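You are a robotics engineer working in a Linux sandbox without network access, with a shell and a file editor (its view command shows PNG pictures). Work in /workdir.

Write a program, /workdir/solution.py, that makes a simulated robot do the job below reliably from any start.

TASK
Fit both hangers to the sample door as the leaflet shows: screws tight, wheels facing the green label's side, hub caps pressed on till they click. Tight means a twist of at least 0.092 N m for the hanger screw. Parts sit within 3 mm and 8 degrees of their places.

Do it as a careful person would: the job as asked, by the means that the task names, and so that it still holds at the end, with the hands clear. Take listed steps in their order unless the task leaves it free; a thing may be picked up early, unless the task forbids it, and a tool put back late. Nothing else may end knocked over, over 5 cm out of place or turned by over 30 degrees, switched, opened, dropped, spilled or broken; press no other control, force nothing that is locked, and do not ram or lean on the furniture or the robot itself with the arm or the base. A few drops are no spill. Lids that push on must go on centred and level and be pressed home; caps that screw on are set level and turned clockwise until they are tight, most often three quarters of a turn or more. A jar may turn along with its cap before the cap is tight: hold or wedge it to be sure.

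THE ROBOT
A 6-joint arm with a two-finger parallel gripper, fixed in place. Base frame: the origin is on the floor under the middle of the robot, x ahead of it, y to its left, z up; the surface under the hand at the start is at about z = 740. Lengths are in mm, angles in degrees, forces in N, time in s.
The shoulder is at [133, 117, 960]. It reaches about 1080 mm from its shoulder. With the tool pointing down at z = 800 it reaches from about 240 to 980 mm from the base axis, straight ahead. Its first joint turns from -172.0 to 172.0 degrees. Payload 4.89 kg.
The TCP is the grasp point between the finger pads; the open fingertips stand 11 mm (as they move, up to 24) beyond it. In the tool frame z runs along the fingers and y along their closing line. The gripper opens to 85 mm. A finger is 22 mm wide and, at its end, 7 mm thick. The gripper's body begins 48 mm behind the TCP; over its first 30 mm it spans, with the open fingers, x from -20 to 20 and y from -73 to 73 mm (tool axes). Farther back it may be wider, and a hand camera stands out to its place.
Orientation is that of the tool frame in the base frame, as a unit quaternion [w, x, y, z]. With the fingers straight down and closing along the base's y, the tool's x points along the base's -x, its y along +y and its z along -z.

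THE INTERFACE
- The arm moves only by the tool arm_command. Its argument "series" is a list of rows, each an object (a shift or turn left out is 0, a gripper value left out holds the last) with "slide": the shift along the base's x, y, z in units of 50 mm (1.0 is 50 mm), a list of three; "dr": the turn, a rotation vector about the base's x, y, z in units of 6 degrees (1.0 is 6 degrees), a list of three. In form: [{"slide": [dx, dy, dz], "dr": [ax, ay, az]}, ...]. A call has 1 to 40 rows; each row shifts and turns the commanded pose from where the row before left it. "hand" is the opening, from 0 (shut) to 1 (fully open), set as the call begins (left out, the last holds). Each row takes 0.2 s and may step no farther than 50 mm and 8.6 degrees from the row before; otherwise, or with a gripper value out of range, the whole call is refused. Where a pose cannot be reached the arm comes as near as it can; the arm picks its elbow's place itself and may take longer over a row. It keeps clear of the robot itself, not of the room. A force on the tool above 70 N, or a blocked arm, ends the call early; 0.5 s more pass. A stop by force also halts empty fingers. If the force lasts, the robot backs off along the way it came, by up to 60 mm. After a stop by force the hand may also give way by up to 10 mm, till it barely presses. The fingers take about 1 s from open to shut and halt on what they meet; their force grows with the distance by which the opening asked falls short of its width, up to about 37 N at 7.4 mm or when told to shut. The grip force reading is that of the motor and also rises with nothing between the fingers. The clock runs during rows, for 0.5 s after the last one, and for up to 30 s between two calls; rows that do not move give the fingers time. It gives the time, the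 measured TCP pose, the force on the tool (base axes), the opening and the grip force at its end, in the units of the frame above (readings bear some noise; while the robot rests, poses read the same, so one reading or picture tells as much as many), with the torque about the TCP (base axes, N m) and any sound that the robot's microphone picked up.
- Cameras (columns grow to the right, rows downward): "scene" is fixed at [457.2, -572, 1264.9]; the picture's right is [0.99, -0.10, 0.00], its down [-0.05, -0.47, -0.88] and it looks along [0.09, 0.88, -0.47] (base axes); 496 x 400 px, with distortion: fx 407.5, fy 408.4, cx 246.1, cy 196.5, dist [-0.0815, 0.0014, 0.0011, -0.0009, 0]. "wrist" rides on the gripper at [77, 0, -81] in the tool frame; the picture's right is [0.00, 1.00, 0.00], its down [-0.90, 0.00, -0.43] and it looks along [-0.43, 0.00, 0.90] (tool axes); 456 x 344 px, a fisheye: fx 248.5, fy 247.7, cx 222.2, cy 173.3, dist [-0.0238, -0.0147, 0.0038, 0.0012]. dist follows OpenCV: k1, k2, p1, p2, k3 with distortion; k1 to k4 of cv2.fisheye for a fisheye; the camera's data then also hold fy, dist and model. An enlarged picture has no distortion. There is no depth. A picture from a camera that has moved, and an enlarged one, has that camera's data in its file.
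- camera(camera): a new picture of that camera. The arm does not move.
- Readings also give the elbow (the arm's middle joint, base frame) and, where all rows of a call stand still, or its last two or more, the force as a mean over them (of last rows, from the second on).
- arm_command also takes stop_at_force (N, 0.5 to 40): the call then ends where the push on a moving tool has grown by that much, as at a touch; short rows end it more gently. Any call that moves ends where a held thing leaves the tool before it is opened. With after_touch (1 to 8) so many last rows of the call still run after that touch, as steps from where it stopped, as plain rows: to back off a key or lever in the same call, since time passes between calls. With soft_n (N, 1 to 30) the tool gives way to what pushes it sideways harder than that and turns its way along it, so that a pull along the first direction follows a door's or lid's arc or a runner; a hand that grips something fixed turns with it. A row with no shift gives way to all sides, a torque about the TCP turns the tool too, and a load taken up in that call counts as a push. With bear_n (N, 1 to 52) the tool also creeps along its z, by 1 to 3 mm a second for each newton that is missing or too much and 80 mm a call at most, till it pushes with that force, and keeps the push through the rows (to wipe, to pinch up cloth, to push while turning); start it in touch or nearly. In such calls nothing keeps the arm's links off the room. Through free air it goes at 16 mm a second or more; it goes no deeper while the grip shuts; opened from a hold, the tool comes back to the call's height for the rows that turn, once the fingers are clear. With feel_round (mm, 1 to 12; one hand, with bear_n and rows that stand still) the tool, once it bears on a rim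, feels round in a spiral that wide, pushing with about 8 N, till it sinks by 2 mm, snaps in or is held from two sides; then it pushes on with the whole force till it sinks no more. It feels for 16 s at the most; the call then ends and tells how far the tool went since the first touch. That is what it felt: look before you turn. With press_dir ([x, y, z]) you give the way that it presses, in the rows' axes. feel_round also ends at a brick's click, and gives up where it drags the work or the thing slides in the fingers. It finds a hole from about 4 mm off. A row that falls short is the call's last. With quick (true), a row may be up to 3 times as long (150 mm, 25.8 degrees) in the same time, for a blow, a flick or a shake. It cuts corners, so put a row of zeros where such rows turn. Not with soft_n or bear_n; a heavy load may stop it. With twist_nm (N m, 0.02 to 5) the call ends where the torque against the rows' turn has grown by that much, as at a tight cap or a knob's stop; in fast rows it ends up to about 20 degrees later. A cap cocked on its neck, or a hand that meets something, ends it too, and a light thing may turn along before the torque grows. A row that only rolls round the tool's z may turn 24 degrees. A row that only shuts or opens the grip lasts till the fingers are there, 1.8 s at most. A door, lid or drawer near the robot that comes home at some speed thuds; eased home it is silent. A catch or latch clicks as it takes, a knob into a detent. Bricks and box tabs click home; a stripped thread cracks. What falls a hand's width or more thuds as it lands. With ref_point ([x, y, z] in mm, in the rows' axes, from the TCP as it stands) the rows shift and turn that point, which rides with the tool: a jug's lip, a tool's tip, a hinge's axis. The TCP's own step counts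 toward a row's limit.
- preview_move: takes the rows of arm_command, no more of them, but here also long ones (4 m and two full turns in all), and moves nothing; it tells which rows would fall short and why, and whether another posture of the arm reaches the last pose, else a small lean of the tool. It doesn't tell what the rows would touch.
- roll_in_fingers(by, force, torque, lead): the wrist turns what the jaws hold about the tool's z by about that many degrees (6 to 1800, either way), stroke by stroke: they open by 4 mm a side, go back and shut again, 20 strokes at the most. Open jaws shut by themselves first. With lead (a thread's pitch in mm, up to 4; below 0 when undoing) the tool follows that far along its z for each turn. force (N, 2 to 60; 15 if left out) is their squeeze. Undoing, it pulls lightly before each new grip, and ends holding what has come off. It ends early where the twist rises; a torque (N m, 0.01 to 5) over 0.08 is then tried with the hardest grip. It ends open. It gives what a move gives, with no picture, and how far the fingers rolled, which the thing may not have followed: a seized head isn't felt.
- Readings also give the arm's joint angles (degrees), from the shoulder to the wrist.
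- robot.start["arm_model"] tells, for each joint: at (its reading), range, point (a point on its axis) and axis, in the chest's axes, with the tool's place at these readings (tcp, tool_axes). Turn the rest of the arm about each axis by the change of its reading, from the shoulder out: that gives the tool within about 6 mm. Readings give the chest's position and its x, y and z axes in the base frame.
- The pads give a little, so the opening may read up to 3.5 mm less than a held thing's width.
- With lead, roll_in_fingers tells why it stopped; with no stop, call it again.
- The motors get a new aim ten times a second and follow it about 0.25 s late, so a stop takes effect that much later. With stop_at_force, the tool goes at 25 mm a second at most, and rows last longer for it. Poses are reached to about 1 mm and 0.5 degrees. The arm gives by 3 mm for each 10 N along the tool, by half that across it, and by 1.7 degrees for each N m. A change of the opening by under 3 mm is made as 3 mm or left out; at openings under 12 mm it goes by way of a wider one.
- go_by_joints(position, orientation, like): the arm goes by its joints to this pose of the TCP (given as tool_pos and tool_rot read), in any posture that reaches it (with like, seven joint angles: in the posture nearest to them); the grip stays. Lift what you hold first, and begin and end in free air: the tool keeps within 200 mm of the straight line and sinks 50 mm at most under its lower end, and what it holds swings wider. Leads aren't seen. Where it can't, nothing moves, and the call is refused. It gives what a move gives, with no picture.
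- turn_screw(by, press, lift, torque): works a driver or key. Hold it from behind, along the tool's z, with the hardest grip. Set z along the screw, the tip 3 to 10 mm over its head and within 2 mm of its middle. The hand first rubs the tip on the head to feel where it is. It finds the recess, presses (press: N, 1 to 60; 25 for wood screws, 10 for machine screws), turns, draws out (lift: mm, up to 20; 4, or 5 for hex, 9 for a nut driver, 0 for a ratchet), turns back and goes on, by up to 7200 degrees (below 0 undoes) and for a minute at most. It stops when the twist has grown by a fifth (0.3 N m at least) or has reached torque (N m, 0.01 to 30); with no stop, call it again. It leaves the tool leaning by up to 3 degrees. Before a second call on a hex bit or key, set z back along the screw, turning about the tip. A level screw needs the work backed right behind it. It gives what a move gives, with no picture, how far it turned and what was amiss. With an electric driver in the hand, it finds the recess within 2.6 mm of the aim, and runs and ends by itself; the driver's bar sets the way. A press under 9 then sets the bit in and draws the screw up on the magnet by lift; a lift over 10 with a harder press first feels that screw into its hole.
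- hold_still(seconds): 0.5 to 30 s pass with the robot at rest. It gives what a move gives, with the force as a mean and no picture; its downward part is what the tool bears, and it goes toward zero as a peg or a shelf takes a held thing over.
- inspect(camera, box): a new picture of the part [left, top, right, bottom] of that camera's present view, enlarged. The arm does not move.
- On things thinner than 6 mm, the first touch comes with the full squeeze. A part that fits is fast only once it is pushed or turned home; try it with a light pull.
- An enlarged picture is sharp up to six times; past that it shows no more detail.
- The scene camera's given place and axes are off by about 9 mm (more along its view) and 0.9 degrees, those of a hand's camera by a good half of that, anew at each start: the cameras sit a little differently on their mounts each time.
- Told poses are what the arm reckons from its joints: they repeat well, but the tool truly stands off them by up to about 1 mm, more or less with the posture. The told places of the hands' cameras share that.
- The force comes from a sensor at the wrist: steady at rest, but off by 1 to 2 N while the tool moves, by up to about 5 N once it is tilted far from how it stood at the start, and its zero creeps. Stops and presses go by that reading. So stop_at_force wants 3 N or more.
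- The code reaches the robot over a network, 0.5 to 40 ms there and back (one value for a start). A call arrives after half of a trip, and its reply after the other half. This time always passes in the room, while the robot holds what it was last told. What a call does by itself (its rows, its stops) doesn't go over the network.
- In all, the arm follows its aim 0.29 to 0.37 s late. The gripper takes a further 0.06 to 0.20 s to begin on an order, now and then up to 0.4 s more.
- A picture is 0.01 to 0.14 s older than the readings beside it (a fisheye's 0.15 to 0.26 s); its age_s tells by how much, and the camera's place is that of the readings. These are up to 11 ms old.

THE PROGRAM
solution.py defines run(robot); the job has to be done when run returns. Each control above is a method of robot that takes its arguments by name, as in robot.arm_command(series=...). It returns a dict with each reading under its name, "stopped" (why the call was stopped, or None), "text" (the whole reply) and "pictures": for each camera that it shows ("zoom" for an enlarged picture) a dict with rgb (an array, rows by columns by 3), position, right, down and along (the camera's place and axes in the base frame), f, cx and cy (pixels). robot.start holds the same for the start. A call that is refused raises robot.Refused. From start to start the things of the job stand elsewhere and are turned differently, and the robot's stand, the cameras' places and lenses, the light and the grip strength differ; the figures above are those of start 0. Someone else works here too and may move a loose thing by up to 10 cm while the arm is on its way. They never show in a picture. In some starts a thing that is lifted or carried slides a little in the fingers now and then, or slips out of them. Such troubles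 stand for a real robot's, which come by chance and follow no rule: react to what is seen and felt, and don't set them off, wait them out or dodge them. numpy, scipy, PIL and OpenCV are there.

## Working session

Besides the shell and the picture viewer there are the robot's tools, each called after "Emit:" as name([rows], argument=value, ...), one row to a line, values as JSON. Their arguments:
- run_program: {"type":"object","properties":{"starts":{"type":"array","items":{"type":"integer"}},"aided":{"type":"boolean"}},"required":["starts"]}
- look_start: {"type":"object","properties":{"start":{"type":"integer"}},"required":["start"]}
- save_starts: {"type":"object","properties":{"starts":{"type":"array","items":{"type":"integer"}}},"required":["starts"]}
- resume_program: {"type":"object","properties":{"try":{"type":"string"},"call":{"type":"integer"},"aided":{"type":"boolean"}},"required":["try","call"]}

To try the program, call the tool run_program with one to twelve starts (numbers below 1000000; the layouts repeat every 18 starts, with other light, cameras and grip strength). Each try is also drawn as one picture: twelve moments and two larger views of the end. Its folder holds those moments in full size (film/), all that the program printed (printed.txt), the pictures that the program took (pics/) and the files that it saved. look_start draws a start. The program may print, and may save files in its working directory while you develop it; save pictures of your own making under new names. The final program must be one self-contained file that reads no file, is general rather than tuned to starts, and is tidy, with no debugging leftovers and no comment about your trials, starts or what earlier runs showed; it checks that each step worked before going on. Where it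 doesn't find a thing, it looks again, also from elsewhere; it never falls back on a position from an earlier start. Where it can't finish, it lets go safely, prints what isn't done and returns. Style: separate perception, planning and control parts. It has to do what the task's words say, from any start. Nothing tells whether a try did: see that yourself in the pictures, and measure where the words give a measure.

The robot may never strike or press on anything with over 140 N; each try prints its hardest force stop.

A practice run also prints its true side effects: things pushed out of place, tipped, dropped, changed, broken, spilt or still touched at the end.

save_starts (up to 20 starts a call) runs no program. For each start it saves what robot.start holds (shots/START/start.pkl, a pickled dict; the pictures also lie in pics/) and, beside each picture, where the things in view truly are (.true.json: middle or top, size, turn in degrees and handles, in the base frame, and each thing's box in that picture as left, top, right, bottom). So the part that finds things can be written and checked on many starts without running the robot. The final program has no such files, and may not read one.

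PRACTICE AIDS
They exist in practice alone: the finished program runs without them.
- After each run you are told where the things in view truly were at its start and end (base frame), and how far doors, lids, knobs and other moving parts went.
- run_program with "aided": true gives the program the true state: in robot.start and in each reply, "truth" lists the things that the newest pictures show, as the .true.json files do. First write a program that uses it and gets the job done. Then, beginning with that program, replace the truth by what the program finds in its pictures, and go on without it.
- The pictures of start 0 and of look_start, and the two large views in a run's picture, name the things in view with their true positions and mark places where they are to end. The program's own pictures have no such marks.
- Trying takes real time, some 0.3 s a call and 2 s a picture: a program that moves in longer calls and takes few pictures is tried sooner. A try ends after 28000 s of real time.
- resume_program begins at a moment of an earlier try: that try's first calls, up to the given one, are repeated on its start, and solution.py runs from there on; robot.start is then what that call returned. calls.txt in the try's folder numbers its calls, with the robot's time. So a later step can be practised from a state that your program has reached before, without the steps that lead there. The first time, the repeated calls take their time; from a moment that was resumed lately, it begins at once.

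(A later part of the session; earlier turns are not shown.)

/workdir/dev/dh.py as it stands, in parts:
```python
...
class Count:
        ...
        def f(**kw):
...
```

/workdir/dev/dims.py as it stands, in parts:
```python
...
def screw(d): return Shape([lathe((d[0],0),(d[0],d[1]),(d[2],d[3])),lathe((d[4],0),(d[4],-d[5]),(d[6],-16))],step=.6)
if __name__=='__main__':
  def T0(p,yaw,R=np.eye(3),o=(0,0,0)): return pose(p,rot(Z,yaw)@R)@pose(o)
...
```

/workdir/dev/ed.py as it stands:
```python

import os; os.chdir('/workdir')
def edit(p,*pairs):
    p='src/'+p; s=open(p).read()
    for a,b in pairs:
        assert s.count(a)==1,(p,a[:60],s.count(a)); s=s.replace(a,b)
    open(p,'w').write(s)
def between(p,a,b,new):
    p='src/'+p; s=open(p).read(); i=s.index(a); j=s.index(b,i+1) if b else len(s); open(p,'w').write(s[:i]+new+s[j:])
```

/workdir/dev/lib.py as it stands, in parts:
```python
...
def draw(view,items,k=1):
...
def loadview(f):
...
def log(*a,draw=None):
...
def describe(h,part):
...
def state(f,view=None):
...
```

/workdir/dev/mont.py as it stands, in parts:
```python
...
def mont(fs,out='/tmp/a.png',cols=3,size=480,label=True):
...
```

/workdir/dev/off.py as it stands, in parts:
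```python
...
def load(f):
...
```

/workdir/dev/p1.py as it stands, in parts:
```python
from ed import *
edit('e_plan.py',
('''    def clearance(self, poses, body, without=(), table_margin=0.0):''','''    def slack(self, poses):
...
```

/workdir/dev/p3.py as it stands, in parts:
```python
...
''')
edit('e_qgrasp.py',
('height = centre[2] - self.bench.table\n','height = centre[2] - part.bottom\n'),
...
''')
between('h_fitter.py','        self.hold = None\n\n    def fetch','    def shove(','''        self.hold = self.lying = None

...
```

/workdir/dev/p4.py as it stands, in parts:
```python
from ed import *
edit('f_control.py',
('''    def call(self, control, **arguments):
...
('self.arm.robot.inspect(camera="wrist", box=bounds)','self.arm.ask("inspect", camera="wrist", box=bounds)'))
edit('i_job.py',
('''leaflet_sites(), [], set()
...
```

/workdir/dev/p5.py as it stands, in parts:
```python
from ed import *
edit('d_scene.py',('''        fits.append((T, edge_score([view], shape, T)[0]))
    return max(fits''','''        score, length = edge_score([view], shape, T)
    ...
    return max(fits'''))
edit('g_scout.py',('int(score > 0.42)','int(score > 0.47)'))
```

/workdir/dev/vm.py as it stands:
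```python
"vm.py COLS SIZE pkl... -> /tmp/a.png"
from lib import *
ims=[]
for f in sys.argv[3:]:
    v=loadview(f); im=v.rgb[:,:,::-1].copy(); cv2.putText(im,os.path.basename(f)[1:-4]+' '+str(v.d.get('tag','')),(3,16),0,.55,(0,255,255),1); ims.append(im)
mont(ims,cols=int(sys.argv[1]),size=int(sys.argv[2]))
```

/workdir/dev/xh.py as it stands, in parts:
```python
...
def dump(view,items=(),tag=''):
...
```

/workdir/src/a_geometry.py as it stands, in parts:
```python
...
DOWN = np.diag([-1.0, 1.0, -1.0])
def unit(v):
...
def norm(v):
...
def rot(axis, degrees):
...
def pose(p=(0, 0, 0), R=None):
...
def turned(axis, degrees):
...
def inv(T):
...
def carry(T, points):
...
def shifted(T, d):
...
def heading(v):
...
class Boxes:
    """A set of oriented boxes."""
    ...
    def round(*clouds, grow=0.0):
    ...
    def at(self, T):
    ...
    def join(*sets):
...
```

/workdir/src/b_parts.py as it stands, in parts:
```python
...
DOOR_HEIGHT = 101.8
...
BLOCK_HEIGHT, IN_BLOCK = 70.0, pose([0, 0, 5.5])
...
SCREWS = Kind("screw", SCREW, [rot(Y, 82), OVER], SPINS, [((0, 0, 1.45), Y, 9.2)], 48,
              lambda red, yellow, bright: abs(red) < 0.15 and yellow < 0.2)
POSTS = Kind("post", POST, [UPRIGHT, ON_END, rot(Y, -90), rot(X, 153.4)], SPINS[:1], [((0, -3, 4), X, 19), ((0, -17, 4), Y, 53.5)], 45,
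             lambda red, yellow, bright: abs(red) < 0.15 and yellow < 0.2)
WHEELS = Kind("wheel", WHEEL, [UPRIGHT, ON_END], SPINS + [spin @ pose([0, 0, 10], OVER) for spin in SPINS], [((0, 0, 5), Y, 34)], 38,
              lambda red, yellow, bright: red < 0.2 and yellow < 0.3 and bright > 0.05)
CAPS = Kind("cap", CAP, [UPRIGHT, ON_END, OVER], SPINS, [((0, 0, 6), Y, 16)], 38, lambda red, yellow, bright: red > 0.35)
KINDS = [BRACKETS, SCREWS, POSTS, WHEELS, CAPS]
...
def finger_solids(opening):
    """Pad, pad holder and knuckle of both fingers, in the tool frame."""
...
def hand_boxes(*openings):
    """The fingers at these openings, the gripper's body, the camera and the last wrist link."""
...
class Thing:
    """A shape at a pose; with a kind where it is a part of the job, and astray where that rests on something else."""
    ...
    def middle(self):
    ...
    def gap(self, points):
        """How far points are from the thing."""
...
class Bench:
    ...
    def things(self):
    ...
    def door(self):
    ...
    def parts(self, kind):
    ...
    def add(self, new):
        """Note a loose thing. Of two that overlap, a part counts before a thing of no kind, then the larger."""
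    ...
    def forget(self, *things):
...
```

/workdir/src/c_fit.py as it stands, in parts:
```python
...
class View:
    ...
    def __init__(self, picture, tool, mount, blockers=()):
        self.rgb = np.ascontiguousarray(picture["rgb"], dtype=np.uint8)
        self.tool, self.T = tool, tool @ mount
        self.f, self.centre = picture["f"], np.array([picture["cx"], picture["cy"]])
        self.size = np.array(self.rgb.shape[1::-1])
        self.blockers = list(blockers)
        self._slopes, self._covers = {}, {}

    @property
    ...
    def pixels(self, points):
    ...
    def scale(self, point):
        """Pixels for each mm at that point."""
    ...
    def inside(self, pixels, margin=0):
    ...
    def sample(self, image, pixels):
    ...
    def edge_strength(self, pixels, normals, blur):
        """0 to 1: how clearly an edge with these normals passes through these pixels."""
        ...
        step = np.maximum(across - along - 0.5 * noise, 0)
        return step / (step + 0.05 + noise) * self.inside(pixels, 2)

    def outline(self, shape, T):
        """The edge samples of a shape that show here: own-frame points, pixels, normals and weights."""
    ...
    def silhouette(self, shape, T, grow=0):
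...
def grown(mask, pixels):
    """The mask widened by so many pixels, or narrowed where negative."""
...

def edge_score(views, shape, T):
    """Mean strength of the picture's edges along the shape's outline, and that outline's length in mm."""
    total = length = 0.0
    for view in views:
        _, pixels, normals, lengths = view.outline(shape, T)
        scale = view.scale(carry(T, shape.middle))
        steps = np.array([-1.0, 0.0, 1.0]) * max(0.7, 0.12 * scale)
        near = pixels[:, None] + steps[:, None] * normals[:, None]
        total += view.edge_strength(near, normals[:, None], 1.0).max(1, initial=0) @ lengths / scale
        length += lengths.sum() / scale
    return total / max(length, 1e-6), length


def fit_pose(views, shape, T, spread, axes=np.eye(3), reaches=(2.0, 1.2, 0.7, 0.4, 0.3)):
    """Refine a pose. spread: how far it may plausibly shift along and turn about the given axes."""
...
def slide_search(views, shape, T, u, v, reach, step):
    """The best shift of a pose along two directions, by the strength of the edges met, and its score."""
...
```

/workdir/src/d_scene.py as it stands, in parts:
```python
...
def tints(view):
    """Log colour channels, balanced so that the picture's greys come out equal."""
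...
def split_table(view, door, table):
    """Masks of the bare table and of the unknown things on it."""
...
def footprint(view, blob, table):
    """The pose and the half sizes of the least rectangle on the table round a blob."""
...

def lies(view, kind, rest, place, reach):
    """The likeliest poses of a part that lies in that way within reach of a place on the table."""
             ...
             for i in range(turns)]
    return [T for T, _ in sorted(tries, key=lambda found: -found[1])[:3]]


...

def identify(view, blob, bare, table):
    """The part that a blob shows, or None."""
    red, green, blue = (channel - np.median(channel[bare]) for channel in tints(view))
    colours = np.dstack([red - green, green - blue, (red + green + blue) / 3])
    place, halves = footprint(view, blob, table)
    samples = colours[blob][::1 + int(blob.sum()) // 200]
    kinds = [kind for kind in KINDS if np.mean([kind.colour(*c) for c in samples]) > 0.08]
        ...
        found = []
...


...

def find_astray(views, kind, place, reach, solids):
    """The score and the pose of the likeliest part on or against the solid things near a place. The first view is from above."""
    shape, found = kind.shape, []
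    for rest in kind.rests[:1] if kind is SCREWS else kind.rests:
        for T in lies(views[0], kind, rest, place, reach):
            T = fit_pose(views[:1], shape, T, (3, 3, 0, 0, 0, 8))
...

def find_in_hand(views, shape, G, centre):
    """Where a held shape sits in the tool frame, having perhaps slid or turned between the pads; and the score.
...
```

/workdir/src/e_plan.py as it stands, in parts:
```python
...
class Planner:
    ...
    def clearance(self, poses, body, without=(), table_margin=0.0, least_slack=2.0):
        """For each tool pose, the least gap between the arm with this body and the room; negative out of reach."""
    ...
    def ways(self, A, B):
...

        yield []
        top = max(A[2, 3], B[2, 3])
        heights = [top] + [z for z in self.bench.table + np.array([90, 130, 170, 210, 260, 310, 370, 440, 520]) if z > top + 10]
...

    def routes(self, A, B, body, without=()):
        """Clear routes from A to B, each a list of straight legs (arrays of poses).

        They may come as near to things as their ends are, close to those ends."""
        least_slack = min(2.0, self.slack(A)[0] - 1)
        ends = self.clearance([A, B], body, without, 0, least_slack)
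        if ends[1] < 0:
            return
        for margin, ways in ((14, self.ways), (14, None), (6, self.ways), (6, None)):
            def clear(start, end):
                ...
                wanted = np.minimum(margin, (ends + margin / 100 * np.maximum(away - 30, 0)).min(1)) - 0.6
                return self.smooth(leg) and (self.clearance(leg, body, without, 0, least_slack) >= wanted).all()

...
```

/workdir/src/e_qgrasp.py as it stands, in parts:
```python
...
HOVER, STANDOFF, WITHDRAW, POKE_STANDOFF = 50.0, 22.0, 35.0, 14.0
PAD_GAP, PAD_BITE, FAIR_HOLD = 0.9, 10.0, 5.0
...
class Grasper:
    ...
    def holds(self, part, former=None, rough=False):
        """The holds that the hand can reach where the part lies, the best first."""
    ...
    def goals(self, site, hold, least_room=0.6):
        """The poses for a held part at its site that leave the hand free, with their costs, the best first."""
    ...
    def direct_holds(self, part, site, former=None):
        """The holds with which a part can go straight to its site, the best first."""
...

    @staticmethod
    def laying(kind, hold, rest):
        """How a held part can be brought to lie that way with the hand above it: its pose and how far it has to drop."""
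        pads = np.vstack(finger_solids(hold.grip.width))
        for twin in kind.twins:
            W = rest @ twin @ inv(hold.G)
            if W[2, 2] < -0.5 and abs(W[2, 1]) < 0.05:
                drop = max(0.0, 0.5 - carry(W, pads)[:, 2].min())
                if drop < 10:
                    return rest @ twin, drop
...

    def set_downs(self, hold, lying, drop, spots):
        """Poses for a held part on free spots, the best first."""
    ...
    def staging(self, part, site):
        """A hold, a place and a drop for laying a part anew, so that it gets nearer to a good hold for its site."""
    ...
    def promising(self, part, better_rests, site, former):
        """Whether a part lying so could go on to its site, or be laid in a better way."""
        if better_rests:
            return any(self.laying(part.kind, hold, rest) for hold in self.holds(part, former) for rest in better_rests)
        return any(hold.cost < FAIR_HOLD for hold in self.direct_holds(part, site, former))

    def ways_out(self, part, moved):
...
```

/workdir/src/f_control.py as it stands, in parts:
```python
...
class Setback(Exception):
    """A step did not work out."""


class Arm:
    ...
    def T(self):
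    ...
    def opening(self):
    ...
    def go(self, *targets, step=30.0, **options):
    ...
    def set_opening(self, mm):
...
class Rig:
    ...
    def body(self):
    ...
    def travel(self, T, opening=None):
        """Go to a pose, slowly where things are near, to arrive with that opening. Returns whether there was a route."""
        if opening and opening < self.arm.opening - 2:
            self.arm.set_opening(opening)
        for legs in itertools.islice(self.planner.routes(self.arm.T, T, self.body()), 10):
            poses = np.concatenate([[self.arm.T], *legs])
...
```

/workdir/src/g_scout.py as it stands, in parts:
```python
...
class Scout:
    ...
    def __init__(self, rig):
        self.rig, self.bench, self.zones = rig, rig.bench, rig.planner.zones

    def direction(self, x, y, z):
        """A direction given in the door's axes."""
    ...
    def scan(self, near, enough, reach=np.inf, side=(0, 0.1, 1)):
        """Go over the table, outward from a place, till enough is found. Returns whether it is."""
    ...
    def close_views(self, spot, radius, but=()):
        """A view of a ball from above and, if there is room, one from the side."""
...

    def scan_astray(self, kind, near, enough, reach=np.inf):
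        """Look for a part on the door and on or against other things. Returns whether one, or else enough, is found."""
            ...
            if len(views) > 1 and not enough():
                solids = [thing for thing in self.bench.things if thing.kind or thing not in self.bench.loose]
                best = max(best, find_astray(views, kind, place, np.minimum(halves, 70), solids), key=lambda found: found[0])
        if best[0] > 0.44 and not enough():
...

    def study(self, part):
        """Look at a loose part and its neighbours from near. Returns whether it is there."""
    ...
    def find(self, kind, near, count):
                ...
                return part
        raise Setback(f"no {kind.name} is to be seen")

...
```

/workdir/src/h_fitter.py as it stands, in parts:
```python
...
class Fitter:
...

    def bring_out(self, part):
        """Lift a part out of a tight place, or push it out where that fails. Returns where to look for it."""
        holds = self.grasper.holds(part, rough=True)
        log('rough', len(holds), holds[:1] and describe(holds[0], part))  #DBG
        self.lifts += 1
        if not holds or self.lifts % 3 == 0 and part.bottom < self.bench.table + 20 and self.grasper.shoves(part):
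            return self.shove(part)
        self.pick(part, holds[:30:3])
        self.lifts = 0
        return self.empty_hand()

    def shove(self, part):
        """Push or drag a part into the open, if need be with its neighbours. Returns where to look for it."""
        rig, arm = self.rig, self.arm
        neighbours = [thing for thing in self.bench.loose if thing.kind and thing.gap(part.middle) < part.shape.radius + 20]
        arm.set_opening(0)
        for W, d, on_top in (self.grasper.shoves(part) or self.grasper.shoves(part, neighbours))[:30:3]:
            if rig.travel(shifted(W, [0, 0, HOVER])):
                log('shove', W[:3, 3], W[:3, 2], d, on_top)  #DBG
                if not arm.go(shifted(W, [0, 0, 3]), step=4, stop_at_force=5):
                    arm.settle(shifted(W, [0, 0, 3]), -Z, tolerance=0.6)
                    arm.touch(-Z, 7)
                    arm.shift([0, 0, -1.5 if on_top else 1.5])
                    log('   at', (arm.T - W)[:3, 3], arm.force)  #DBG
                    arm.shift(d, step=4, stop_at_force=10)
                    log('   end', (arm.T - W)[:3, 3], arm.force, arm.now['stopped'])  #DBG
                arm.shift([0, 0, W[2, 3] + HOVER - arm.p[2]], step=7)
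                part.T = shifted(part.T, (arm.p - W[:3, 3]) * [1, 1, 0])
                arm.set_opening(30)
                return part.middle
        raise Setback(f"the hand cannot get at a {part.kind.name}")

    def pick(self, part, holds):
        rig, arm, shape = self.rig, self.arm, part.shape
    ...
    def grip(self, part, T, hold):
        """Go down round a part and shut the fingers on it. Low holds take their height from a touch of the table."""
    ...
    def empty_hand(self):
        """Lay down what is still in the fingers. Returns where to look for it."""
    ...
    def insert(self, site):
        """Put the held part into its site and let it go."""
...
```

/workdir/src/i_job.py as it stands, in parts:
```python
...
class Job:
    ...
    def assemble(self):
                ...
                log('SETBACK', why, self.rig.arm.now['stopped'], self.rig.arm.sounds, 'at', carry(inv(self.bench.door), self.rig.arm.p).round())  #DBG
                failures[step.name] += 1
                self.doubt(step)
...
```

```bash
cd /workdir && cat > /tmp/t3.py <<'E'
import sys; sys.path.insert(0,'/workdir/dev')
from lib import *
import time
job=state(sorted(glob.glob('/workdir/runs/047_start33/s*.pkl'))[0]); b=job.bench; g=job.fitter.grasper; D=b.door
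for kind in KINDS:
  site=[s for s in job.sites if s.kind is kind][0]
  for ri,rest in enumerate(kind.rests):
    out=[]
    for yaw in range(0,360,45):
        keep=list(b.loose); b.loose=[t for t in b.loose if norm(carry(inv(D),t.middle)[:2]-[25,120])>90]
        part=Thing(kind.shape,D@pose([25,120,-DOOR_HEIGHT],rot(Z,yaw))@rest,kind); b.loose.append(part)
        H=g.holds(part); dh=g.direct_holds(part,site); st=None if dh and dh[0].cost<FAIR_HOLD else g.staging(part,site)
        L=[sum(bool(g.laying(kind,h,r)) for h in H) for r in kind.rests[:ri]]
        out.append(f"{len(H)}{L}"+('D' if dh and dh[0].cost<FAIR_HOLD else 'S' if st else 'd' if dh else '-'))
        b.loose=keep
    print(kind.name,ri,*out)
E
python /tmp/t3.py
```

```text
bracket 0 92[]D 80[]D 92[]D 80[]D 92[]D 80[]D 92[]D 80[]D
bracket 1 64[0]S 78[0]S 108[6]D 76[6]D 64[6]D 72[6]D 110[4]D 80[0]S
bracket 2 124[0, 38]S 119[0, 43]S 140[0, 68]S 119[0, 43]S 124[0, 38]S 119[0, 43]S 140[0, 68]S 119[0, 43]S
bracket 3 54[0, 0, 32]S 42[0, 0, 20]S 38[0, 0, 16]S 42[0, 0, 20]S 54[0, 0, 34]S 38[0, 0, 32]S 36[0, 0, 32]S 36[0, 0, 30]S
screw 0 54[]D 42[]D 36[]D 42[]D 54[]D 38[]S 30[]S 36[]S
screw 1 124[0]- 124[0]- 124[0]- 124[0]- 124[0]- 124[0]- 124[0]- 124[0]-
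post 0 92[]D 82[]D 86[]D 74[]D 82[]S 74[]D 88[]D 80[]D
post 1 54[0]- 36[0]- 28[0]- 32[0]- 56[0]- 42[0]- 36[0]- 42[0]-
post 2 56[0, 0]- 42[0, 0]- 36[0, 0]- 42[0, 0]- 54[0, 0]- 34[0, 0]- 28[0, 0]- 34[0, 0]-
post 3 38[0, 0, 0]- 38[0, 0, 0]- 58[0, 0, 0]D 44[0, 0, 0]D 40[0, 0, 0]D 44[0, 0, 0]D 58[0, 0, 0]D 40[0, 0, 0]-
wheel 0 506[]D 506[]D 506[]D 506[]D 506[]D 506[]D 506[]D 506[]D
wheel 1 54[0]D 40[0]D 36[0]D 40[0]D 54[0]D 40[0]D 36[0]D 40[0]D
cap 0 506[]D 506[]D 506[]D 506[]D 506[]D 506[]D 506[]D 506[]D
cap 1 54[6]D 38[6]D 32[6]D 38[6]D 54[6]D 38[0]D 32[0]D 38[0]D
cap 2 506[0, 224]D 506[0, 224]D 506[0, 224]D 506[0, 224]D 506[0, 224]D 506[0, 224]D 506[0, 224]D 506[0, 224]D
```

```bash
cd /workdir && awk -F'[][]' '$2>=578 && $2<=1969' runs/047_start29/log.txt | grep -E "DROP|astray|lie|holds|rough|gripped|SETB|shove" | awk '!/astray/ || $7>0.38 || $8>0.38' | cut -c1-150 | head -24; echo; awk -F'[][]' '$2>=2240' runs/047_start32/log.txt | grep -E "DROP|astray|lie|holds|rough|gripped|SETB|shove" | cut -c1-150 | head -8
```

```text
[580] DROP [-14.  16. 120.]
[613] astray post [684. 315. 845.] 0.32 [683.39 310.1  853.94] [-1.    0.02  0.07]
[622] astray post [684. 405. 845.] 0.27 [678.61 454.92 870.43] [-1.   -0.03  0.04]
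[631] astray post [634. 230. 740.] 0.3 [638.78 240.7  743.27] [-0.07  0.46 -0.88]
[640] astray post [684. 225. 845.] 0.29 [678.93 231.48 864.01] [ 1.   -0.03  0.04]
[649] astray post [578. 435. 740.] 0.1 [591.68 437.75 750.83] [-1.   -0.03  0.06]
[659] astray post [734. 230. 740.] 0.35 [712.22 190.02 734.13] [-0.05  0.24 -0.97]
[668] astray post [634. 490. 740.] 0.28 [644.56 497.05 749.52] [-1.   -0.02  0.09]
[677] astray post [684. 495. 845.] 0.31 [689.73 503.11 864.77] [-0.02  0.07  1.  ]
[754] astray post [684. 315. 845.] 0.34 [676.66 265.85 868.75] [-0.98 -0.04 -0.21]
[763] astray post [684. 405. 845.] 0.26 [678.78 451.62 864.32] [-1.   -0.02  0.04]
[772] astray post [634. 230. 740.] 0.29 [644.04 223.27 750.07] [ 0.99 -0.04  0.09]
[781] astray post [684. 225. 845.] 0.32 [676.91 252.8  869.16] [-0.99  0.04 -0.15]
[790] astray post [578. 435. 740.] 0.11 [593.82 435.65 748.93] [-1.    0.02  0.04]
[800] astray post [734. 230. 740.] 0.41 [712.43 190.31 733.79] [-0.04  0.25 -0.97]
[809] astray post [634. 490. 740.] 0.29 [639.23 480.35 741.69] [ 0.08  0.51 -0.86]
[818] astray post [684. 495. 845.] 0.34 [677.69 490.72 868.57] [-0.99 -0.01 -0.14]
[827] astray post [734. 490. 740.] 0.26 [718.86 475.14 750.7 ] [-0.05  0.04  1.  ]
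[836] astray post [497. 175. 740.] 0.14 [505.88 182.8  759.05] [-0.03 -0.25  0.97]
[845] astray post [619.  89. 740.] 0.36 [605.73  85.15 762.47] [-1.    0.    0.03]
[854] astray post [514.  48. 740.] 0.15 [507.14  64.61 748.96] [-0.02 -0.21  0.98]
[864] astray post [636.   9. 740.] 0.16 [647.62  16.64 750.99] [ 0.99 -0.07  0.14]
[873] astray post [ 635. -111.  740.] 0.22 [ 625.55 -110.88  745.45] [ 0.05  0.6  -0.8 ]
[882] astray post [ 761. -111.  740.] 0.58 [ 733.48 -110.06  750.82] [ 0.04  0.38 -0.92]

[2246] gripped 8.9 [ 0.07  0.08 -0.06]
[2251] DROP [-75.  45.  32.]
[2284] astray screw [605. 320. 740.] 0.62 [602.32 325.98 743.94] [-0.99 -0.04  0.17]
[2284] holds screw [-84.  33. -98.] 0 [] staging None
[2284] rough 0 []
[2285] SETBACK the hand cannot get at a screw
[2314] astray screw [605. 320. 740.] 0.61 [602.56 325.89 743.29] [-0.99  0.03  0.16]
[2314] holds screw [-84.  32. -99.] 0 [] staging None
```

```bash
cd /workdir && ls runs/047_start29 | grep -E "^v06(0|1)" | tr '\n' ' '; ls runs/047_start32 | grep -E "^v22[78]" | tr '\n' ' '; python dev/vm.py 4 380 runs/047_start29/v06{09,13}.pkl runs/047_start32/v22{80,84}.pkl
```

```text
v0600.pkl v0604.pkl v0608.pkl v0609.pkl v0613.pkl v0617.pkl v0618.pkl v2271.pkl v2275.pkl v2279.pkl v2280.pkl v2284.pkl v2289.pkl 
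```

View /tmp/a.png

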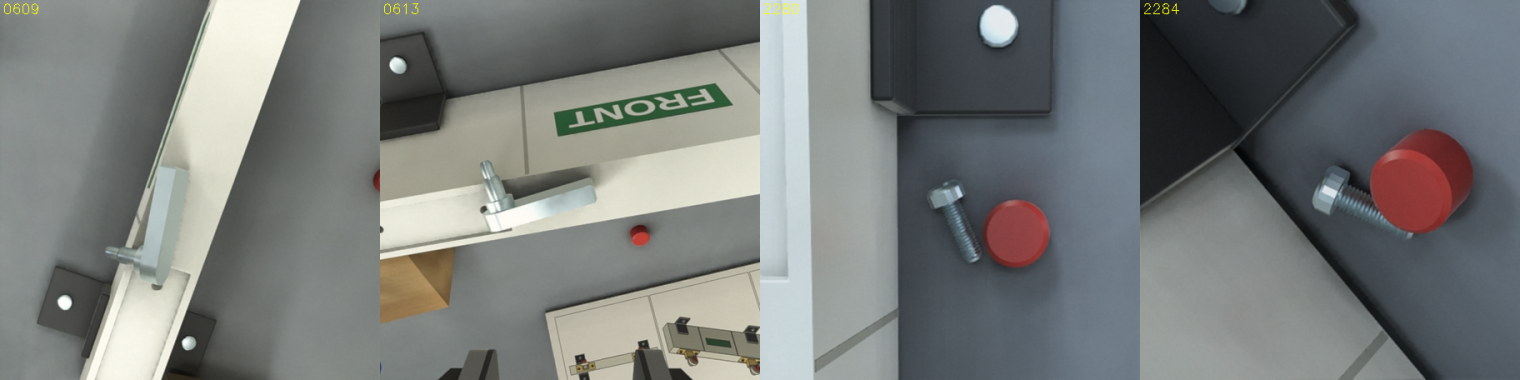

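```bash
cd /workdir && cat > /tmp/e.py <<'E'
import sys; sys.path.insert(0,'/workdir/dev')
from ed import *
edit('e_qgrasp.py',
("                if drop < 10:","                if drop < 16:"),
('''    def set_downs(self''','''    @staticmethod
    def aslant(shape, hold):
        """A held part's pose, leaning so far that it topples when it is let go."""
        W = turned(Y, 55) @ pose(R=DOWN)
        points = carry(W, np.vstack([carry(hold.G, shape.corners), *finger_solids(hold.grip.width)]))
        return shifted(W @ hold.G, -points[points[:, 2].argmin()])

    def set_downs(self'''),
('''        if better_rests:
            return any(self.laying(part.kind, hold, rest) for hold in self.holds(part, former) for rest in better_rests)
        return any(hold.cost < FAIR_HOLD for hold in self.direct_holds(part, site, former))
''','''        holds = self.holds(part, former) if better_rests else ()
        return (any(self.laying(part.kind, hold, rest) for hold in holds for rest in better_rests)
                or any(hold.cost < FAIR_HOLD for hold in self.direct_holds(part, site, former)))
'''))
between('h_fitter.py','    def bring_out(self','            if rig.travel(shifted(W, [0, 0, HOVER])):\n                log(\'shove\'','''    def bring_out(self, part):
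        """Get a part out of a tight place, or else its neighbour. Returns where to look for the part."""
        grasper, self.lifts = self.grasper, self.lifts + 1
        neighbours = [thing for thing in self.bench.loose
                      if thing.kind and thing is not part and thing.gap(part.middle) < part.shape.radius + 20]
        holds = grasper.holds(part, rough=True)
        shoves = grasper.shoves(part) if not holds or self.lifts % 3 == 0 and part.bottom < self.bench.table + 20 else []
        log('rough', len(holds), holds[:1] and describe(holds[0], part), 'shoves', len(shoves))  #DBG
        if shoves:
            return self.shove(part, shoves)
        if holds:
            return self.lift_out(part, holds)
        for neighbour in neighbours:
            holds = grasper.holds(neighbour, rough=True)
            if holds and self.scout.study(neighbour):
                self.lift_out(neighbour, holds)
                return part.middle
        return self.shove(part, grasper.shoves(part, neighbours))

    def lift_out(self, part, holds):
        """Lay a part on a free spot; one that stands on a narrow end is laid so that it topples. Returns where."""
        self.pick(part, holds[:30:3])
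        self.lifts, size = 0, np.ptp(carry(part.T, part.shape.corners), axis=0)
        if size[2] > 1.8 * size[:2].max():
            self.lying = self.grasper.aslant(part.shape, self.hold)
        return self.empty_hand()

    def shove(self, part, shoves):
        """Push or drag a part into the open. Returns where to look for it."""
        rig, arm = self.rig, self.arm
        arm.set_opening(0)
        for W, d, on_top in shoves[:30:3]:
''')
edit('e_plan.py',
('''        yield []
        top =''','''        yield []
        top ='''),
('''    @staticmethod
    def search(''','''    def low_ways(self, A, B):
        """Lists of corner poses that stay as low as A till they are near B."""
        run, facing = (A - B)[:3, 3] * [1, 1, 0], self.bench.door[:3, 1]
        yawed = rot(Z, heading(B[:3, 1]) - heading(A[:3, 1])) @ A[:3, :3]
        for back, side, R in itertools.product((40, 70, 110), (unit(run), facing * np.sign(run @ facing)), (yawed, A[:3, :3])):
            if B[2, 3] > A[2, 3] + 30 and norm(run) > back:
                foot = np.r_[(B[:3, 3] + back * side)[:2], A[2, 3]]
                for top in (B[:3, :3], R):
                    yield [pose(foot, R), pose([*foot[:2], B[2, 3]], top)]

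    @staticmethod
    def search('''),
('''    def routes(self, A, B, body, without=()):
        """Clear routes from A to B, each a list of straight legs (arrays of poses).
''','''    def routes(self, A, B, body, low=False):
        """Clear routes from A to B, each a list of straight legs (arrays of poses); low ones first if so asked.
'''),
("self.clearance([A, B], body, without, 0, least_slack)","self.clearance([A, B], body, least_slack=least_slack)"),
("self.clearance(leg, body, without, 0, least_slack)","self.clearance(leg, body, least_slack=least_slack)"),
("for margin, ways in ((14, self.ways),","for margin, ways in [(14, self.low_ways)] * low + [(14, self.ways),"),
("(6, self.ways), (6, None)):","(6, self.ways), (6, None)]:"))
edit('f_control.py',
("self.planner.routes(self.arm.T, T, self.body()), 10):","self.planner.routes(self.arm.T, T, self.body(), low=bool(self.held)), 20):"),
('''"""Go to a pose, slowly where things are near, to arrive with that opening. Returns whether there was a route."""''',
'''"""Go to a pose, slowly where things are near and low with a load, to arrive with that opening. Returns whether it can."""'''))
E
python /tmp/e.py; python /tmp/t3.py | grep -E "^(post|screw|cap 2)"
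cat > /tmp/t4.py <<'E'
import sys; sys.path.insert(0,'/workdir/dev')
from lib import *
import time
for s in (12,14,17,19,22,24):
  job=state(sorted(glob.glob(f'/workdir/runs/045_start{s}/s*.pkl'))[0]); b=job.bench; g=job.fitter.grasper; D=b.door; P=job.rig.planner; out=[]
  for kind in (WHEELS,CAPS,POSTS,SCREWS):
    for part,site in zip(b.parts(kind),[s for s in job.sites if s.kind is kind]):
        H=g.direct_holds(part,site)
        if not H: continue
        h=H[0]; A=shifted(part.T@inv(h.G),[0,0,HOVER]); home=g.goals(site,h)[0][0]; way=D[:3,:3]@site.way
        B=shifted(home@inv(h.G),-way*(site.depth+STANDOFF)+[0,0,45]); body=Boxes.join(hand_boxes(h.grip.width),part.own_boxes.at(h.G))
        keep=list(b.loose); b.forget(part); t=time.time(); r=next(P.routes(A,B,body,True),None); b.loose=keep
        if r is None: out.append('none'); continue
        low=abs(r[0][-1][2,3]-A[2,3])<1
        out.append(f"{kind.name[0]}:{'L' if low else 'h'}{norm((r[0][-1]-B)[:2,3]):.0f}/{norm((A-B)[:2,3]):.0f}({sum(map(len,r))})")
  print(s,*out)
E
python /tmp/t4.py
```

```text
screw 0 54[]D 42[]D 36[]D 42[]D 54[]D 38[]S 30[]S 36[]S
screw 1 124[0]- 124[0]- 124[0]- 124[0]- 124[0]- 124[0]- 124[0]- 124[0]-
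post 0 92[]D 82[]D 86[]D 74[]D 82[]S 74[]D 88[]D 80[]D
post 1 54[14]S 36[14]S 28[12]S 32[12]S 56[14]S 42[2]S 36[0]S 42[2]S
post 2 56[14, 0]S 42[2, 0]S 36[0, 0]S 42[2, 0]S 54[14, 0]S 34[14, 0]S 28[12, 0]S 34[12, 0]S
post 3 38[0, 0, 0]S 38[0, 0, 0]S 58[0, 0, 0]D 44[0, 0, 0]D 40[0, 0, 0]D 44[0, 0, 0]D 58[0, 0, 0]D 40[0, 0, 0]S
cap 2 506[0, 224]D 506[0, 224]D 506[0, 224]D 506[0, 224]D 506[0, 224]D 506[0, 224]D 506[0, 224]D 506[0, 224]D
12 w:L70/143(55) w:L40/136(74) c:L40/95(72) c:h206/206(54) p:L70/123(80) s:h0/329(85) s:L70/92(93)
14 w:L70/94(71) w:h190/190(52) c:L70/288(75) c:L40/42(83) p:L70/189(90) p:L70/446(91) s:L110/234(66) s:L110/127(52) s:L70/166(62)
17 w:L40/199(72) w:h362/362(71) c:L70/174(61) c:L70/83(53) p:L70/103(68) p:h0/194(46) s:h354/354(51) s:L110/205(70) s:h0/286(44)
19 w:h0/66(41) w:h0/38(62) c:L40/150(80) c:L40/138(85) p:L70/227(87) s:L70/298(100) s:L110/174(58)
22 w:L40/143(80) w:h0/62(40) c:L70/331(81) c:L70/208(66) s:L70/291(75) s:L70/302(122) s:h79/79(56) s:L70/249(71)
24 w:L110/149(73) w:L70/154(61) c:L110/198(92) p:L110/149(61) s:L70/225(90) s:L70/260(100) s:L70/95(92)
```

```bash
cd /workdir && cat > /tmp/ds.py <<'E'
import sys,re; sys.path.insert(0,'/workdir/dev')
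from lib import *
rng=np.random.default_rng(0); cases=[]
for d in sorted(glob.glob('/workdir/runs/047_start*')):
    L=open(d+'/log.txt').read().split('\n'); vs=sorted(int(f[-8:-4]) for f in glob.glob(d+'/v*.pkl')); seen=set()
    for i,l in enumerate(L):
        m=re.match(r'\[(\d+)\] astray (\w+) \[(.*?)\] ([\d.]+) \[(.*?)\]',l)
        if m:
            n=int(m[1]); p=np.array(m[3].split(),float); sc=float(m[4]); q=np.array(m[5].split(),float)
            key=(m[2],*(p//15),sc>0.44)
            if key in seen: continue
            seen.add(key)
            if sc>0.4 or (d[-2:],n)==('29',613): cases.append((d,vs[vs.index(n)-1],n,m[2],p,sc,q))
pickle.dump(cases,open('/tmp/cases.pkl','wb')); print(len(cases))
ims=[]
for i,(d,a,n,k,p,sc,q) in enumerate(cases):
    v=loadview(f'{d}/v{n:04d}.pkl'); c=v.pixels(q); r=int(v.scale(q)*{'screw':25,'cap':25,'wheel':35}.get(k,50)); im=cv2.imread(f'{d}/o{n:04d}.jpg')
    im=cv2.getRectSubPix(im,(2*r,2*r),tuple(map(float,c))); im=cv2.resize(im,(160,160),interpolation=cv2.INTER_AREA); cv2.putText(im,f'{i} {k[:2]} {sc}',(2,13),0,.5,(255,255,0),1); ims.append(im)
mont(ims,cols=10,size=160)
E
python /tmp/ds.py
```

```text
53
```

View /tmp/a.png

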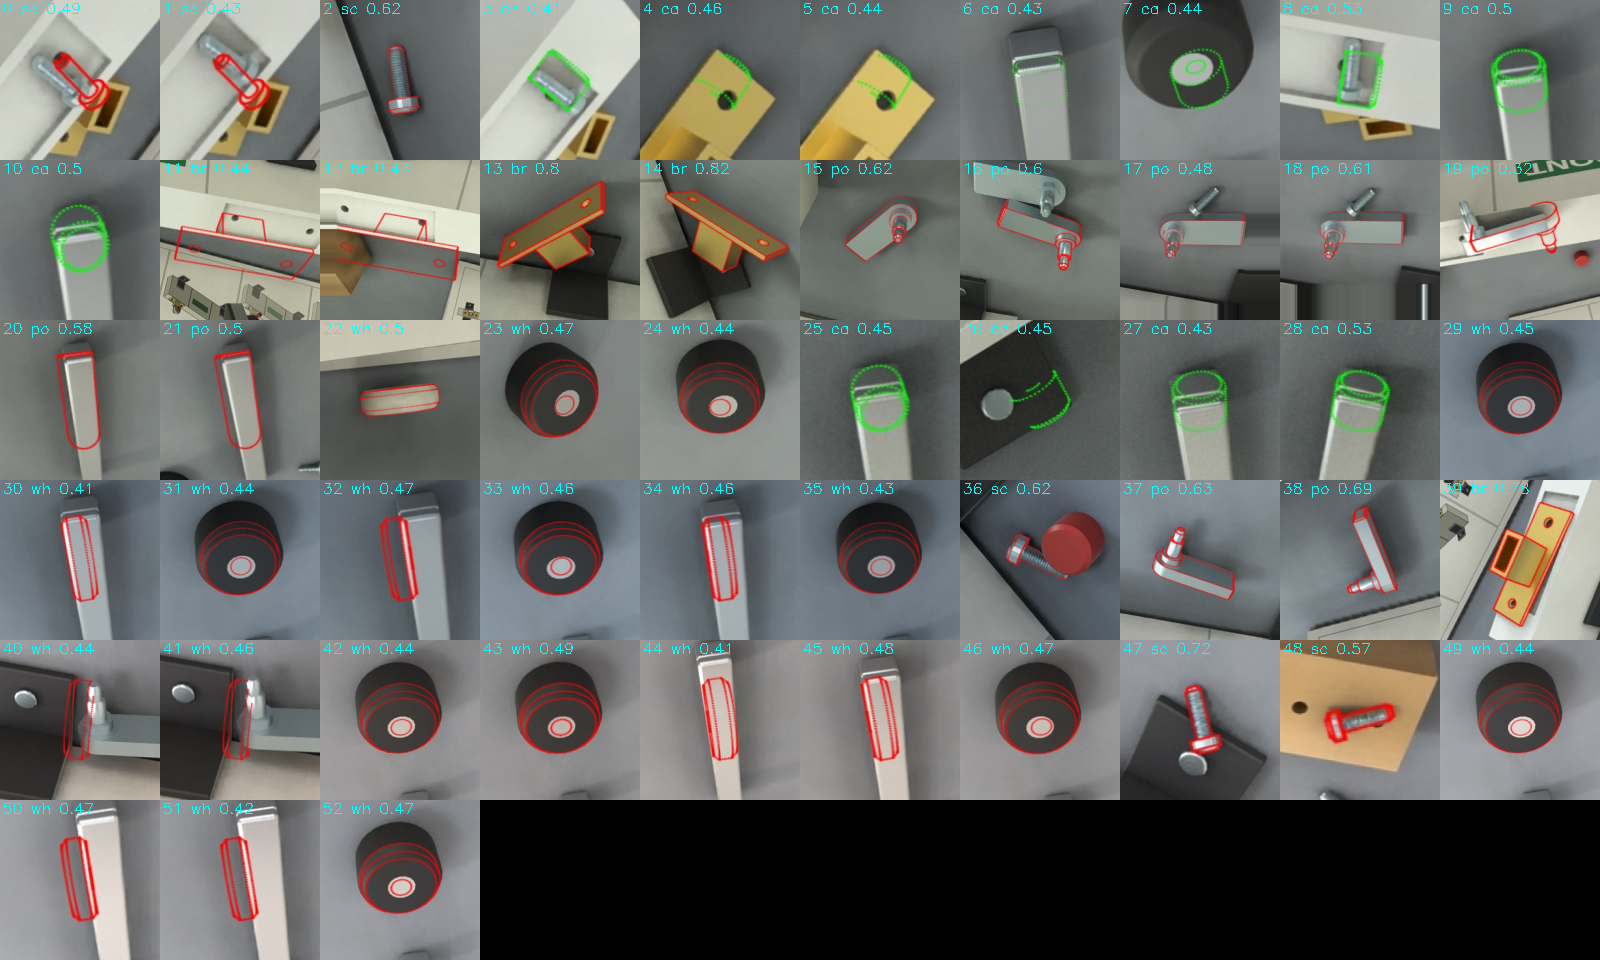

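```bash
cd /workdir && cat > /tmp/e.py <<'E'
import sys; sys.path.insert(0,'/workdir/dev')
from ed import *
edit('c_fit.py',
('''        self._slopes, self._covers = {}, {}
''','''        self._slopes, self._covers, self._heeded = {}, {}, None
'''),
('''        return step / (step + 0.05 + noise) * self.inside(pixels, 2)
''','''        heeded = 1.0 if self._heeded is None else self.sample(self._heeded, pixels)
        return step / (step + 0.05 + noise) * self.inside(pixels, 2) * heeded

    def mute(self, things):
        """From now on, give little weight to the edges that these things explain."""
        lines = np.zeros(self.rgb.shape[:2], np.uint8)
        for thing in things:
            _, pixels, normals, lengths = self.outline(thing.shape, thing.T)
            half = normals[:, ::-1] * [1, -1] * lengths[:, None] / 2
            cv2.polylines(lines, list(np.stack([pixels - half, pixels + half], 1).round().astype(np.int32)), False, 1)
        self._heeded = np.where(grown(lines, 3.5), 0.3, 1.0).astype(np.float32)
'''),
('''def edge_score(views, shape, T):
    """Mean strength of the picture's edges along the shape's outline, and that outline's length in mm."""
    total = length = 0.0
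    for view in views:
        _, pixels, normals, lengths = view.outline(shape, T)
        scale = view.scale(carry(T, shape.middle))
        steps = np.array([-1.0, 0.0, 1.0]) * max(0.7, 0.12 * scale)
        near = pixels[:, None] + steps[:, None] * normals[:, None]
        total += view.edge_strength(near, normals[:, None], 1.0).max(1, initial=0) @ lengths / scale
        length += lengths.sum() / scale
    return total / max(length, 1e-6), length
''','''def edge_support(view, shape, T):
    """For each piece of the shape's outline: the strength of the picture's edge there, its length in mm and its normal."""
    _, pixels, normals, lengths = view.outline(shape, T)
    scale = view.scale(carry(T, shape.middle))
    near = pixels[:, None] + np.array([[-1.0], [0.0], [1.0]]) * max(0.7, 0.12 * scale) * normals[:, None]
    return view.edge_strength(near, normals[:, None], 1.0).max(1, initial=0), lengths / scale, normals


def edge_score(views, shape, T):
    """Mean strength of the picture's edges along the shape's outline, and that outline's length in mm."""
    strengths, lengths, _ = map(np.concatenate, zip(*(edge_support(view, shape, T) for view in views)))
    return strengths @ lengths / max(lengths.sum(), 1e-6), lengths.sum()


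def all_round_score(view, shape, T):
    """Like the edge score, but edges of all directions count alike, and a short outline counts less."""
    strengths, lengths, normals = edge_support(view, shape, T)
    ways = unit(normals) @ rot(Z, 0)[:2, :2] if len(normals) else np.zeros((0, 2))
    weights = lengths / ((np.abs(ways @ ways.T) > 0.93) @ lengths + shape.radius / 2)
    return strengths @ weights / max(weights.sum(), 1e-6) * min(1.0, lengths.sum() / (4.5 * shape.radius))
'''),("    ways = unit(normals) @ rot(Z, 0)[:2, :2] if len(normals) else np.zeros((0, 2))\n",""),("np.abs(ways @ ways.T)","np.abs(normals @ normals.T)"))
edit('d_scene.py',
('''def identify(view, blob, bare, table):
    """The part that a blob shows, or None."""
    red, green, blue = (channel - np.median(channel[bare]) for channel in tints(view))
    colours = np.dstack([red - green, green - blue, (red + green + blue) / 3])
    place, halves = footprint(view, blob, table)
''','''def against_table(view, bare):
    """Redness, yellowness and brightness of each pixel, measured against the bare table."""
    red, green, blue = (channel - np.median(channel[bare] if bare.any() else channel) for channel in tints(view))
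    return np.dstack([red - green, green - blue, (red + green + blue) / 3])


def identify(view, blob, bare, table):
    """The part that a blob shows, or None."""
    colours = against_table(view, bare)
    place, halves = footprint(view, blob, table)
'''),
('''def lies(view, kind, rest, place, reach):''','''def lies(view, kind, rest, place, reach, count=3):'''),
("key=lambda found: -found[1])[:3]]","key=lambda found: -found[1])[:count]]"))
between('d_scene.py','def find_astray(','def find_in_hand','''def find_astray(views, kind, place, reach, bench):
    """The score and the pose of the likeliest part on or against other things near a place. The first view is from above."""
    shape, solids, found = kind.shape, [thing for thing in bench.things if thing.kind or thing not in bench.loose], []
    colours = against_table(views[0], split_table(views[0], bench.door, bench.table)[0])
    for view in views:
        view.mute(solids)
    for rest in kind.rests:
        for T in lies(views[0], kind, rest, place, reach, 6):
            T = fit_pose(views[:1], shape, T, (3, 3, 0, 0, 0, 8))
            body = views[0].silhouette(shape, T)
            if body.any() and kind.colour(*np.median(colours[body], axis=0)):
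                ray = unit(views[0].eye - carry(T, shape.middle))
                T = slide_search(views[1:], shape, shifted(T, 10 * ray), ray, X, (16, 0), 1)[0]
                T = fit_pose(views, shape, T, (3, 3, 3, 10, 10, 8), reaches=(3, 3, 2, 2, 1.2, 0.7, 0.4))
                if all(thing.gap(carry(T, shape.corners)).min() > -4 for thing in solids):
                    found.append((min(all_round_score(view, shape, T) for view in views), T))
    score, T = max(found, key=lambda f: f[0], default=(0.0, place))
    log('astray', kind.name, place[:3, 3].round(), round(score, 2), carry(T, shape.middle), T[2, :3], draw=(views[1], shape, T))  #DBG
    return score, T


''')
edit('g_scout.py',('''                solids = [thing for thing in self.bench.things if thing.kind or thing not in self.bench.loose]
''',''),("np.minimum(halves, 70), solids)","np.minimum(halves, 70), self.bench)"))
E
python /tmp/e.py
cat > /tmp/ev.py <<'E'
import sys,re; sys.path.insert(0,'/workdir/dev')
from lib import *
from multiprocessing import Pool
cases=pickle.load(open('/tmp/cases.pkl','rb'))
SEL=[0,1,2,3,8,9,11,13,15,16,17,19,20,21,22,23,26,30,32,34,36,37,39,40,45,47,48,50]
def one(i):
    d,a,n,k,p,sc,q=cases[i]; job=state(sorted(glob.glob(d+'/s*.pkl'))[0]); b=job.bench; b.loose=[]; D=b.door; kind=[K for K in KINDS if K.name==k][0]
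    vs=[loadview(f'{d}/v{x:04d}.pkl') for x in (a,n)]
    for v in vs: v.blockers+=[(t.shape,t.T,-.5) for t in b.placed.values()]
    l=carry(inv(D),p); place=pose(p,D[:3,:3])
    if l[2]>-10: h=(50,20)
    elif abs(abs(l[0])-130)<2 and abs(abs(l[1])-50)<2: h=(42,36)
    else: h=(30,30); place=pose([*q[:2],p[2]],D[:3,:3])
    s,T=find_astray(vs,kind,place,h,b); v=vs[1]; m=carry(T,kind.shape.middle)
    c=v.pixels(m); r=int(v.scale(m)*{'screw':25,'cap':25,'wheel':35}.get(k,50)); im=draw(v,[(kind.shape,T)])
    im=cv2.getRectSubPix(im,(2*r,2*r),tuple(map(float,c))); im=cv2.resize(im,(160,160),interpolation=cv2.INTER_AREA); cv2.putText(im,f'{i} {k[:2]} {sc} {s:.2f}',(2,13),0,.5,(0,0,0),3);cv2.putText(im,f'{i} {k[:2]} {sc} {s:.2f}',(2,13),0,.5,(255,255,0),1); return im
if __name__=='__main__':
    with Pool(2) as P: mont(P.map(one,SEL),cols=10,size=160)
E
time OMP_NUM_THREADS=1 python /tmp/ev.py
```

```text
real	0m57.727s
user	1m46.613s
sys	0m2.411s
```

View /tmp/a.png

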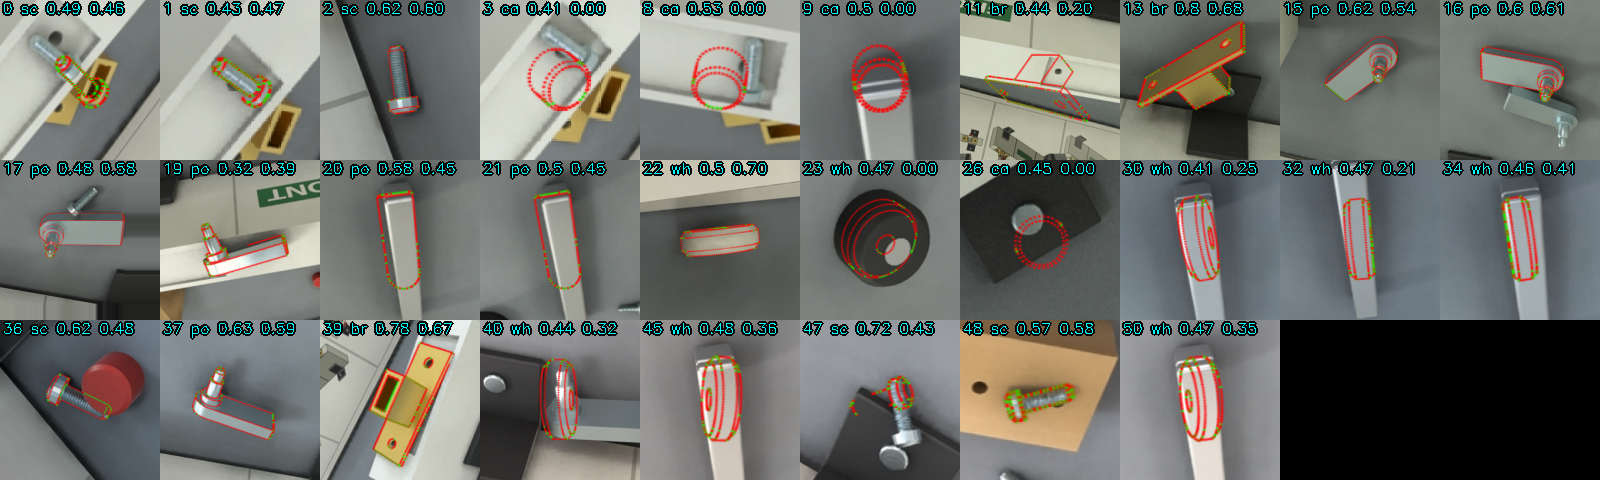

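```bash
cd /workdir && cat > /tmp/e.py <<'E'
import sys; sys.path.insert(0,'/workdir/dev')
from ed import *
edit('d_scene.py',("    for rest in kind.rests:\n        for T in lies(views[0], kind, rest, place, reach, 6):","    for rest in kind.rests[:1] if kind is SCREWS else kind.rests:\n        for T in lies(views[0], kind, rest, place, reach, 6):"),
("if body.any() and kind.colour(*np.median(colours[body], axis=0)):","if body.any() and np.mean([kind.colour(*c) for c in colours[body][::40]]) > 0.3:"),
(".min() > -4 for thing in solids)",".min() > -4.5 for thing in solids)"))
edit('c_fit.py',("np.where(grown(lines, 3.5), 0.3, 1.0)","np.where(grown(lines, 3.5), 0.4, 1.0)"))
between('g_scout.py','    def scan_astray(','    def study(self','''    def scan_astray(self, kind, near, enough, least, reach=np.inf):
        """Look for a part on the door and on or against other things. Returns whether one, or else enough, is found.

        A find counts less on a thing of unknown shape, and where one was tried before."""
        bench, door, best = self.bench, self.bench.door, (least, None)
        places = [(door @ pose([x, 0, 3]), (50, 20)) for x in (-135, -45, 45, 135)]
        places += [(door @ pose([x, y, -DOOR_HEIGHT]), (42, 36)) for x in (-130, 130) for y in (-50, 50)]
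        places += [(bench.placed["block"].T @ pose([0, 0, BLOCK_HEIGHT]), (35, 52))]
        places += [(pose([*thing.middle[:2], bench.table], rot(Z, heading(thing.T[:3, 0]))), np.ptp(thing.shape.corners, axis=0)[:2] / 2 + 10)
                   for thing in bench.loose if thing.kind is not kind]
        for place, halves in sorted(places, key=lambda pair: norm((pair[0][:3, 3] - near)[:2])):
            if enough() or best[0] > 0.52 or norm((place[:3, 3] - near)[:2]) > reach:
                break
            views = self.close_views(carry(place, [0, 0, 8]), max(halves) + kind.shape.radius / 2, bench.parts(None))
            if len(views) > 1 and not enough():
                score, T = find_astray(views, kind, place, np.minimum(halves, 70), bench)
                part = Thing(kind.shape, T, kind, astray=True)
                score -= 0.14 * any(thing.shape.radius > 50 and thing.gap(part.middle) < 3 for thing in bench.parts(None))
                score -= 0.04 * sum(norm(part.middle - spot) < 12 for spot in self.tried)
                best = max(best, (score, part), key=lambda found: found[0])
        if best[1] is None or enough():
            return enough()
        bench.add(best[1])
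        self.tried.append(best[1].middle)
        return True

    def seek(self, kind, near, count):
        """Search ever more widely till so many loose parts of a kind are known."""
        def enough():
            return len(self.bench.parts(kind)) >= count

        if self.scan(near, enough, 220) or self.scan_astray(kind, near, enough, 0.45, 160) or self.scan(near, enough):
            return
        for side in ((0.45, 0.3, 1), (-0.45, -0.1, 1)):
            if self.scan_astray(kind, near, enough, 0.36):
                return
            self.bench.forget(*self.bench.parts(None))
            if self.scan(near, enough, side=side):
                return

''')
edit('g_scout.py',('''rig, rig.bench, rig.planner.zones
''','''rig, rig.bench, rig.planner.zones
        self.tried = []
'''),('''raise Setback(f"no {kind.name} is to be seen")''','''raise Setback(f"no {kind.name} is to be seen", weight=4)'''))
edit('f_control.py',('''    """A step did not work out."""
''','''    """A step did not work out. The weight tells for how many tries that counts."""

    def __init__(self, why, weight=1):
        super().__init__(why)
        self.weight = weight
'''))
edit('i_job.py',("failures[step.name] += 1","failures[step.name] += why.weight"))
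E
python /tmp/e.py; sed -i 's/^SEL=.*/SEL=[0,1,2,11,15,19,20,22,34,36,40,45,47,48,8,23]/; s/cols=10/cols=8/' /tmp/ev.py; OMP_NUM_THREADS=1 python /tmp/ev.py; for s in 28 33 42; do grep -E "identify" runs/047_start$s/log.txt | grep -E "'post': 0\.[34]" | head -5 | cut -c1-130; done
```

```text
[95] identify [661. -60.] [13. 63.] False {'bracket': 0.09, 'screw': 0.09, 'post': 0.36, 'wheel': 0.23}
[1439] identify [537. -65.] [21. 40.] True {'screw': 0.12, 'post': 0.3}
[1439] identify [537. -65.] [21. 40.] False {'screw': 0.09, 'post': 0.33}
[1495] identify [539. -66.] [21. 40.] True {'screw': 0.13, 'post': 0.33}
[1500] identify [661. -60.] [12. 62.] False {'bracket': 0.0, 'screw': 0.0, 'post': 0.34, 'wheel': 0.26}
[95] identify [ 587. -163.] [21. 23.] False {'bracket': 0.0, 'screw': 0, 'post': 0.3, 'wheel': 0.0}
[488] identify [565. 350.] [27. 15.] False {'bracket': 0.0, 'screw': 0.24, 'post': 0.4, 'wheel': 0.19}
[621] identify [721. 370.] [16. 30.] True {'bracket': 0.0, 'screw': 0.25, 'post': 0.3, 'wheel': 0.0}
[621] identify [721. 370.] [16. 30.] False {'bracket': 0.0, 'screw': 0.21, 'post': 0.47, 'wheel': 0.32}
[2393] identify [ 690. -169.] [18. 47.] False {'screw': 0.14, 'post': 0.4, 'wheel': 0.0}
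[95] identify [ 711. -110.] [13. 64.] False {'bracket': 0.0, 'screw': 0.09, 'post': 0.34, 'wheel': 0.23}
[396] identify [499. 419.] [12. 24.] True {'screw': 0.2, 'post': 0.39, 'wheel': 0.19}
[428] identify [495. 422.] [11. 24.] True {'screw': 0.2, 'post': 0.43, 'wheel': 0.18}
[3050] identify [ 712. -110.] [15. 62.] False {'bracket': 0.0, 'screw': 0, 'post': 0.34, 'wheel': 0.19}
[3056] identify [ 589. -113.] [21. 29.] False {'screw': 0.1, 'post': 0.31}
```

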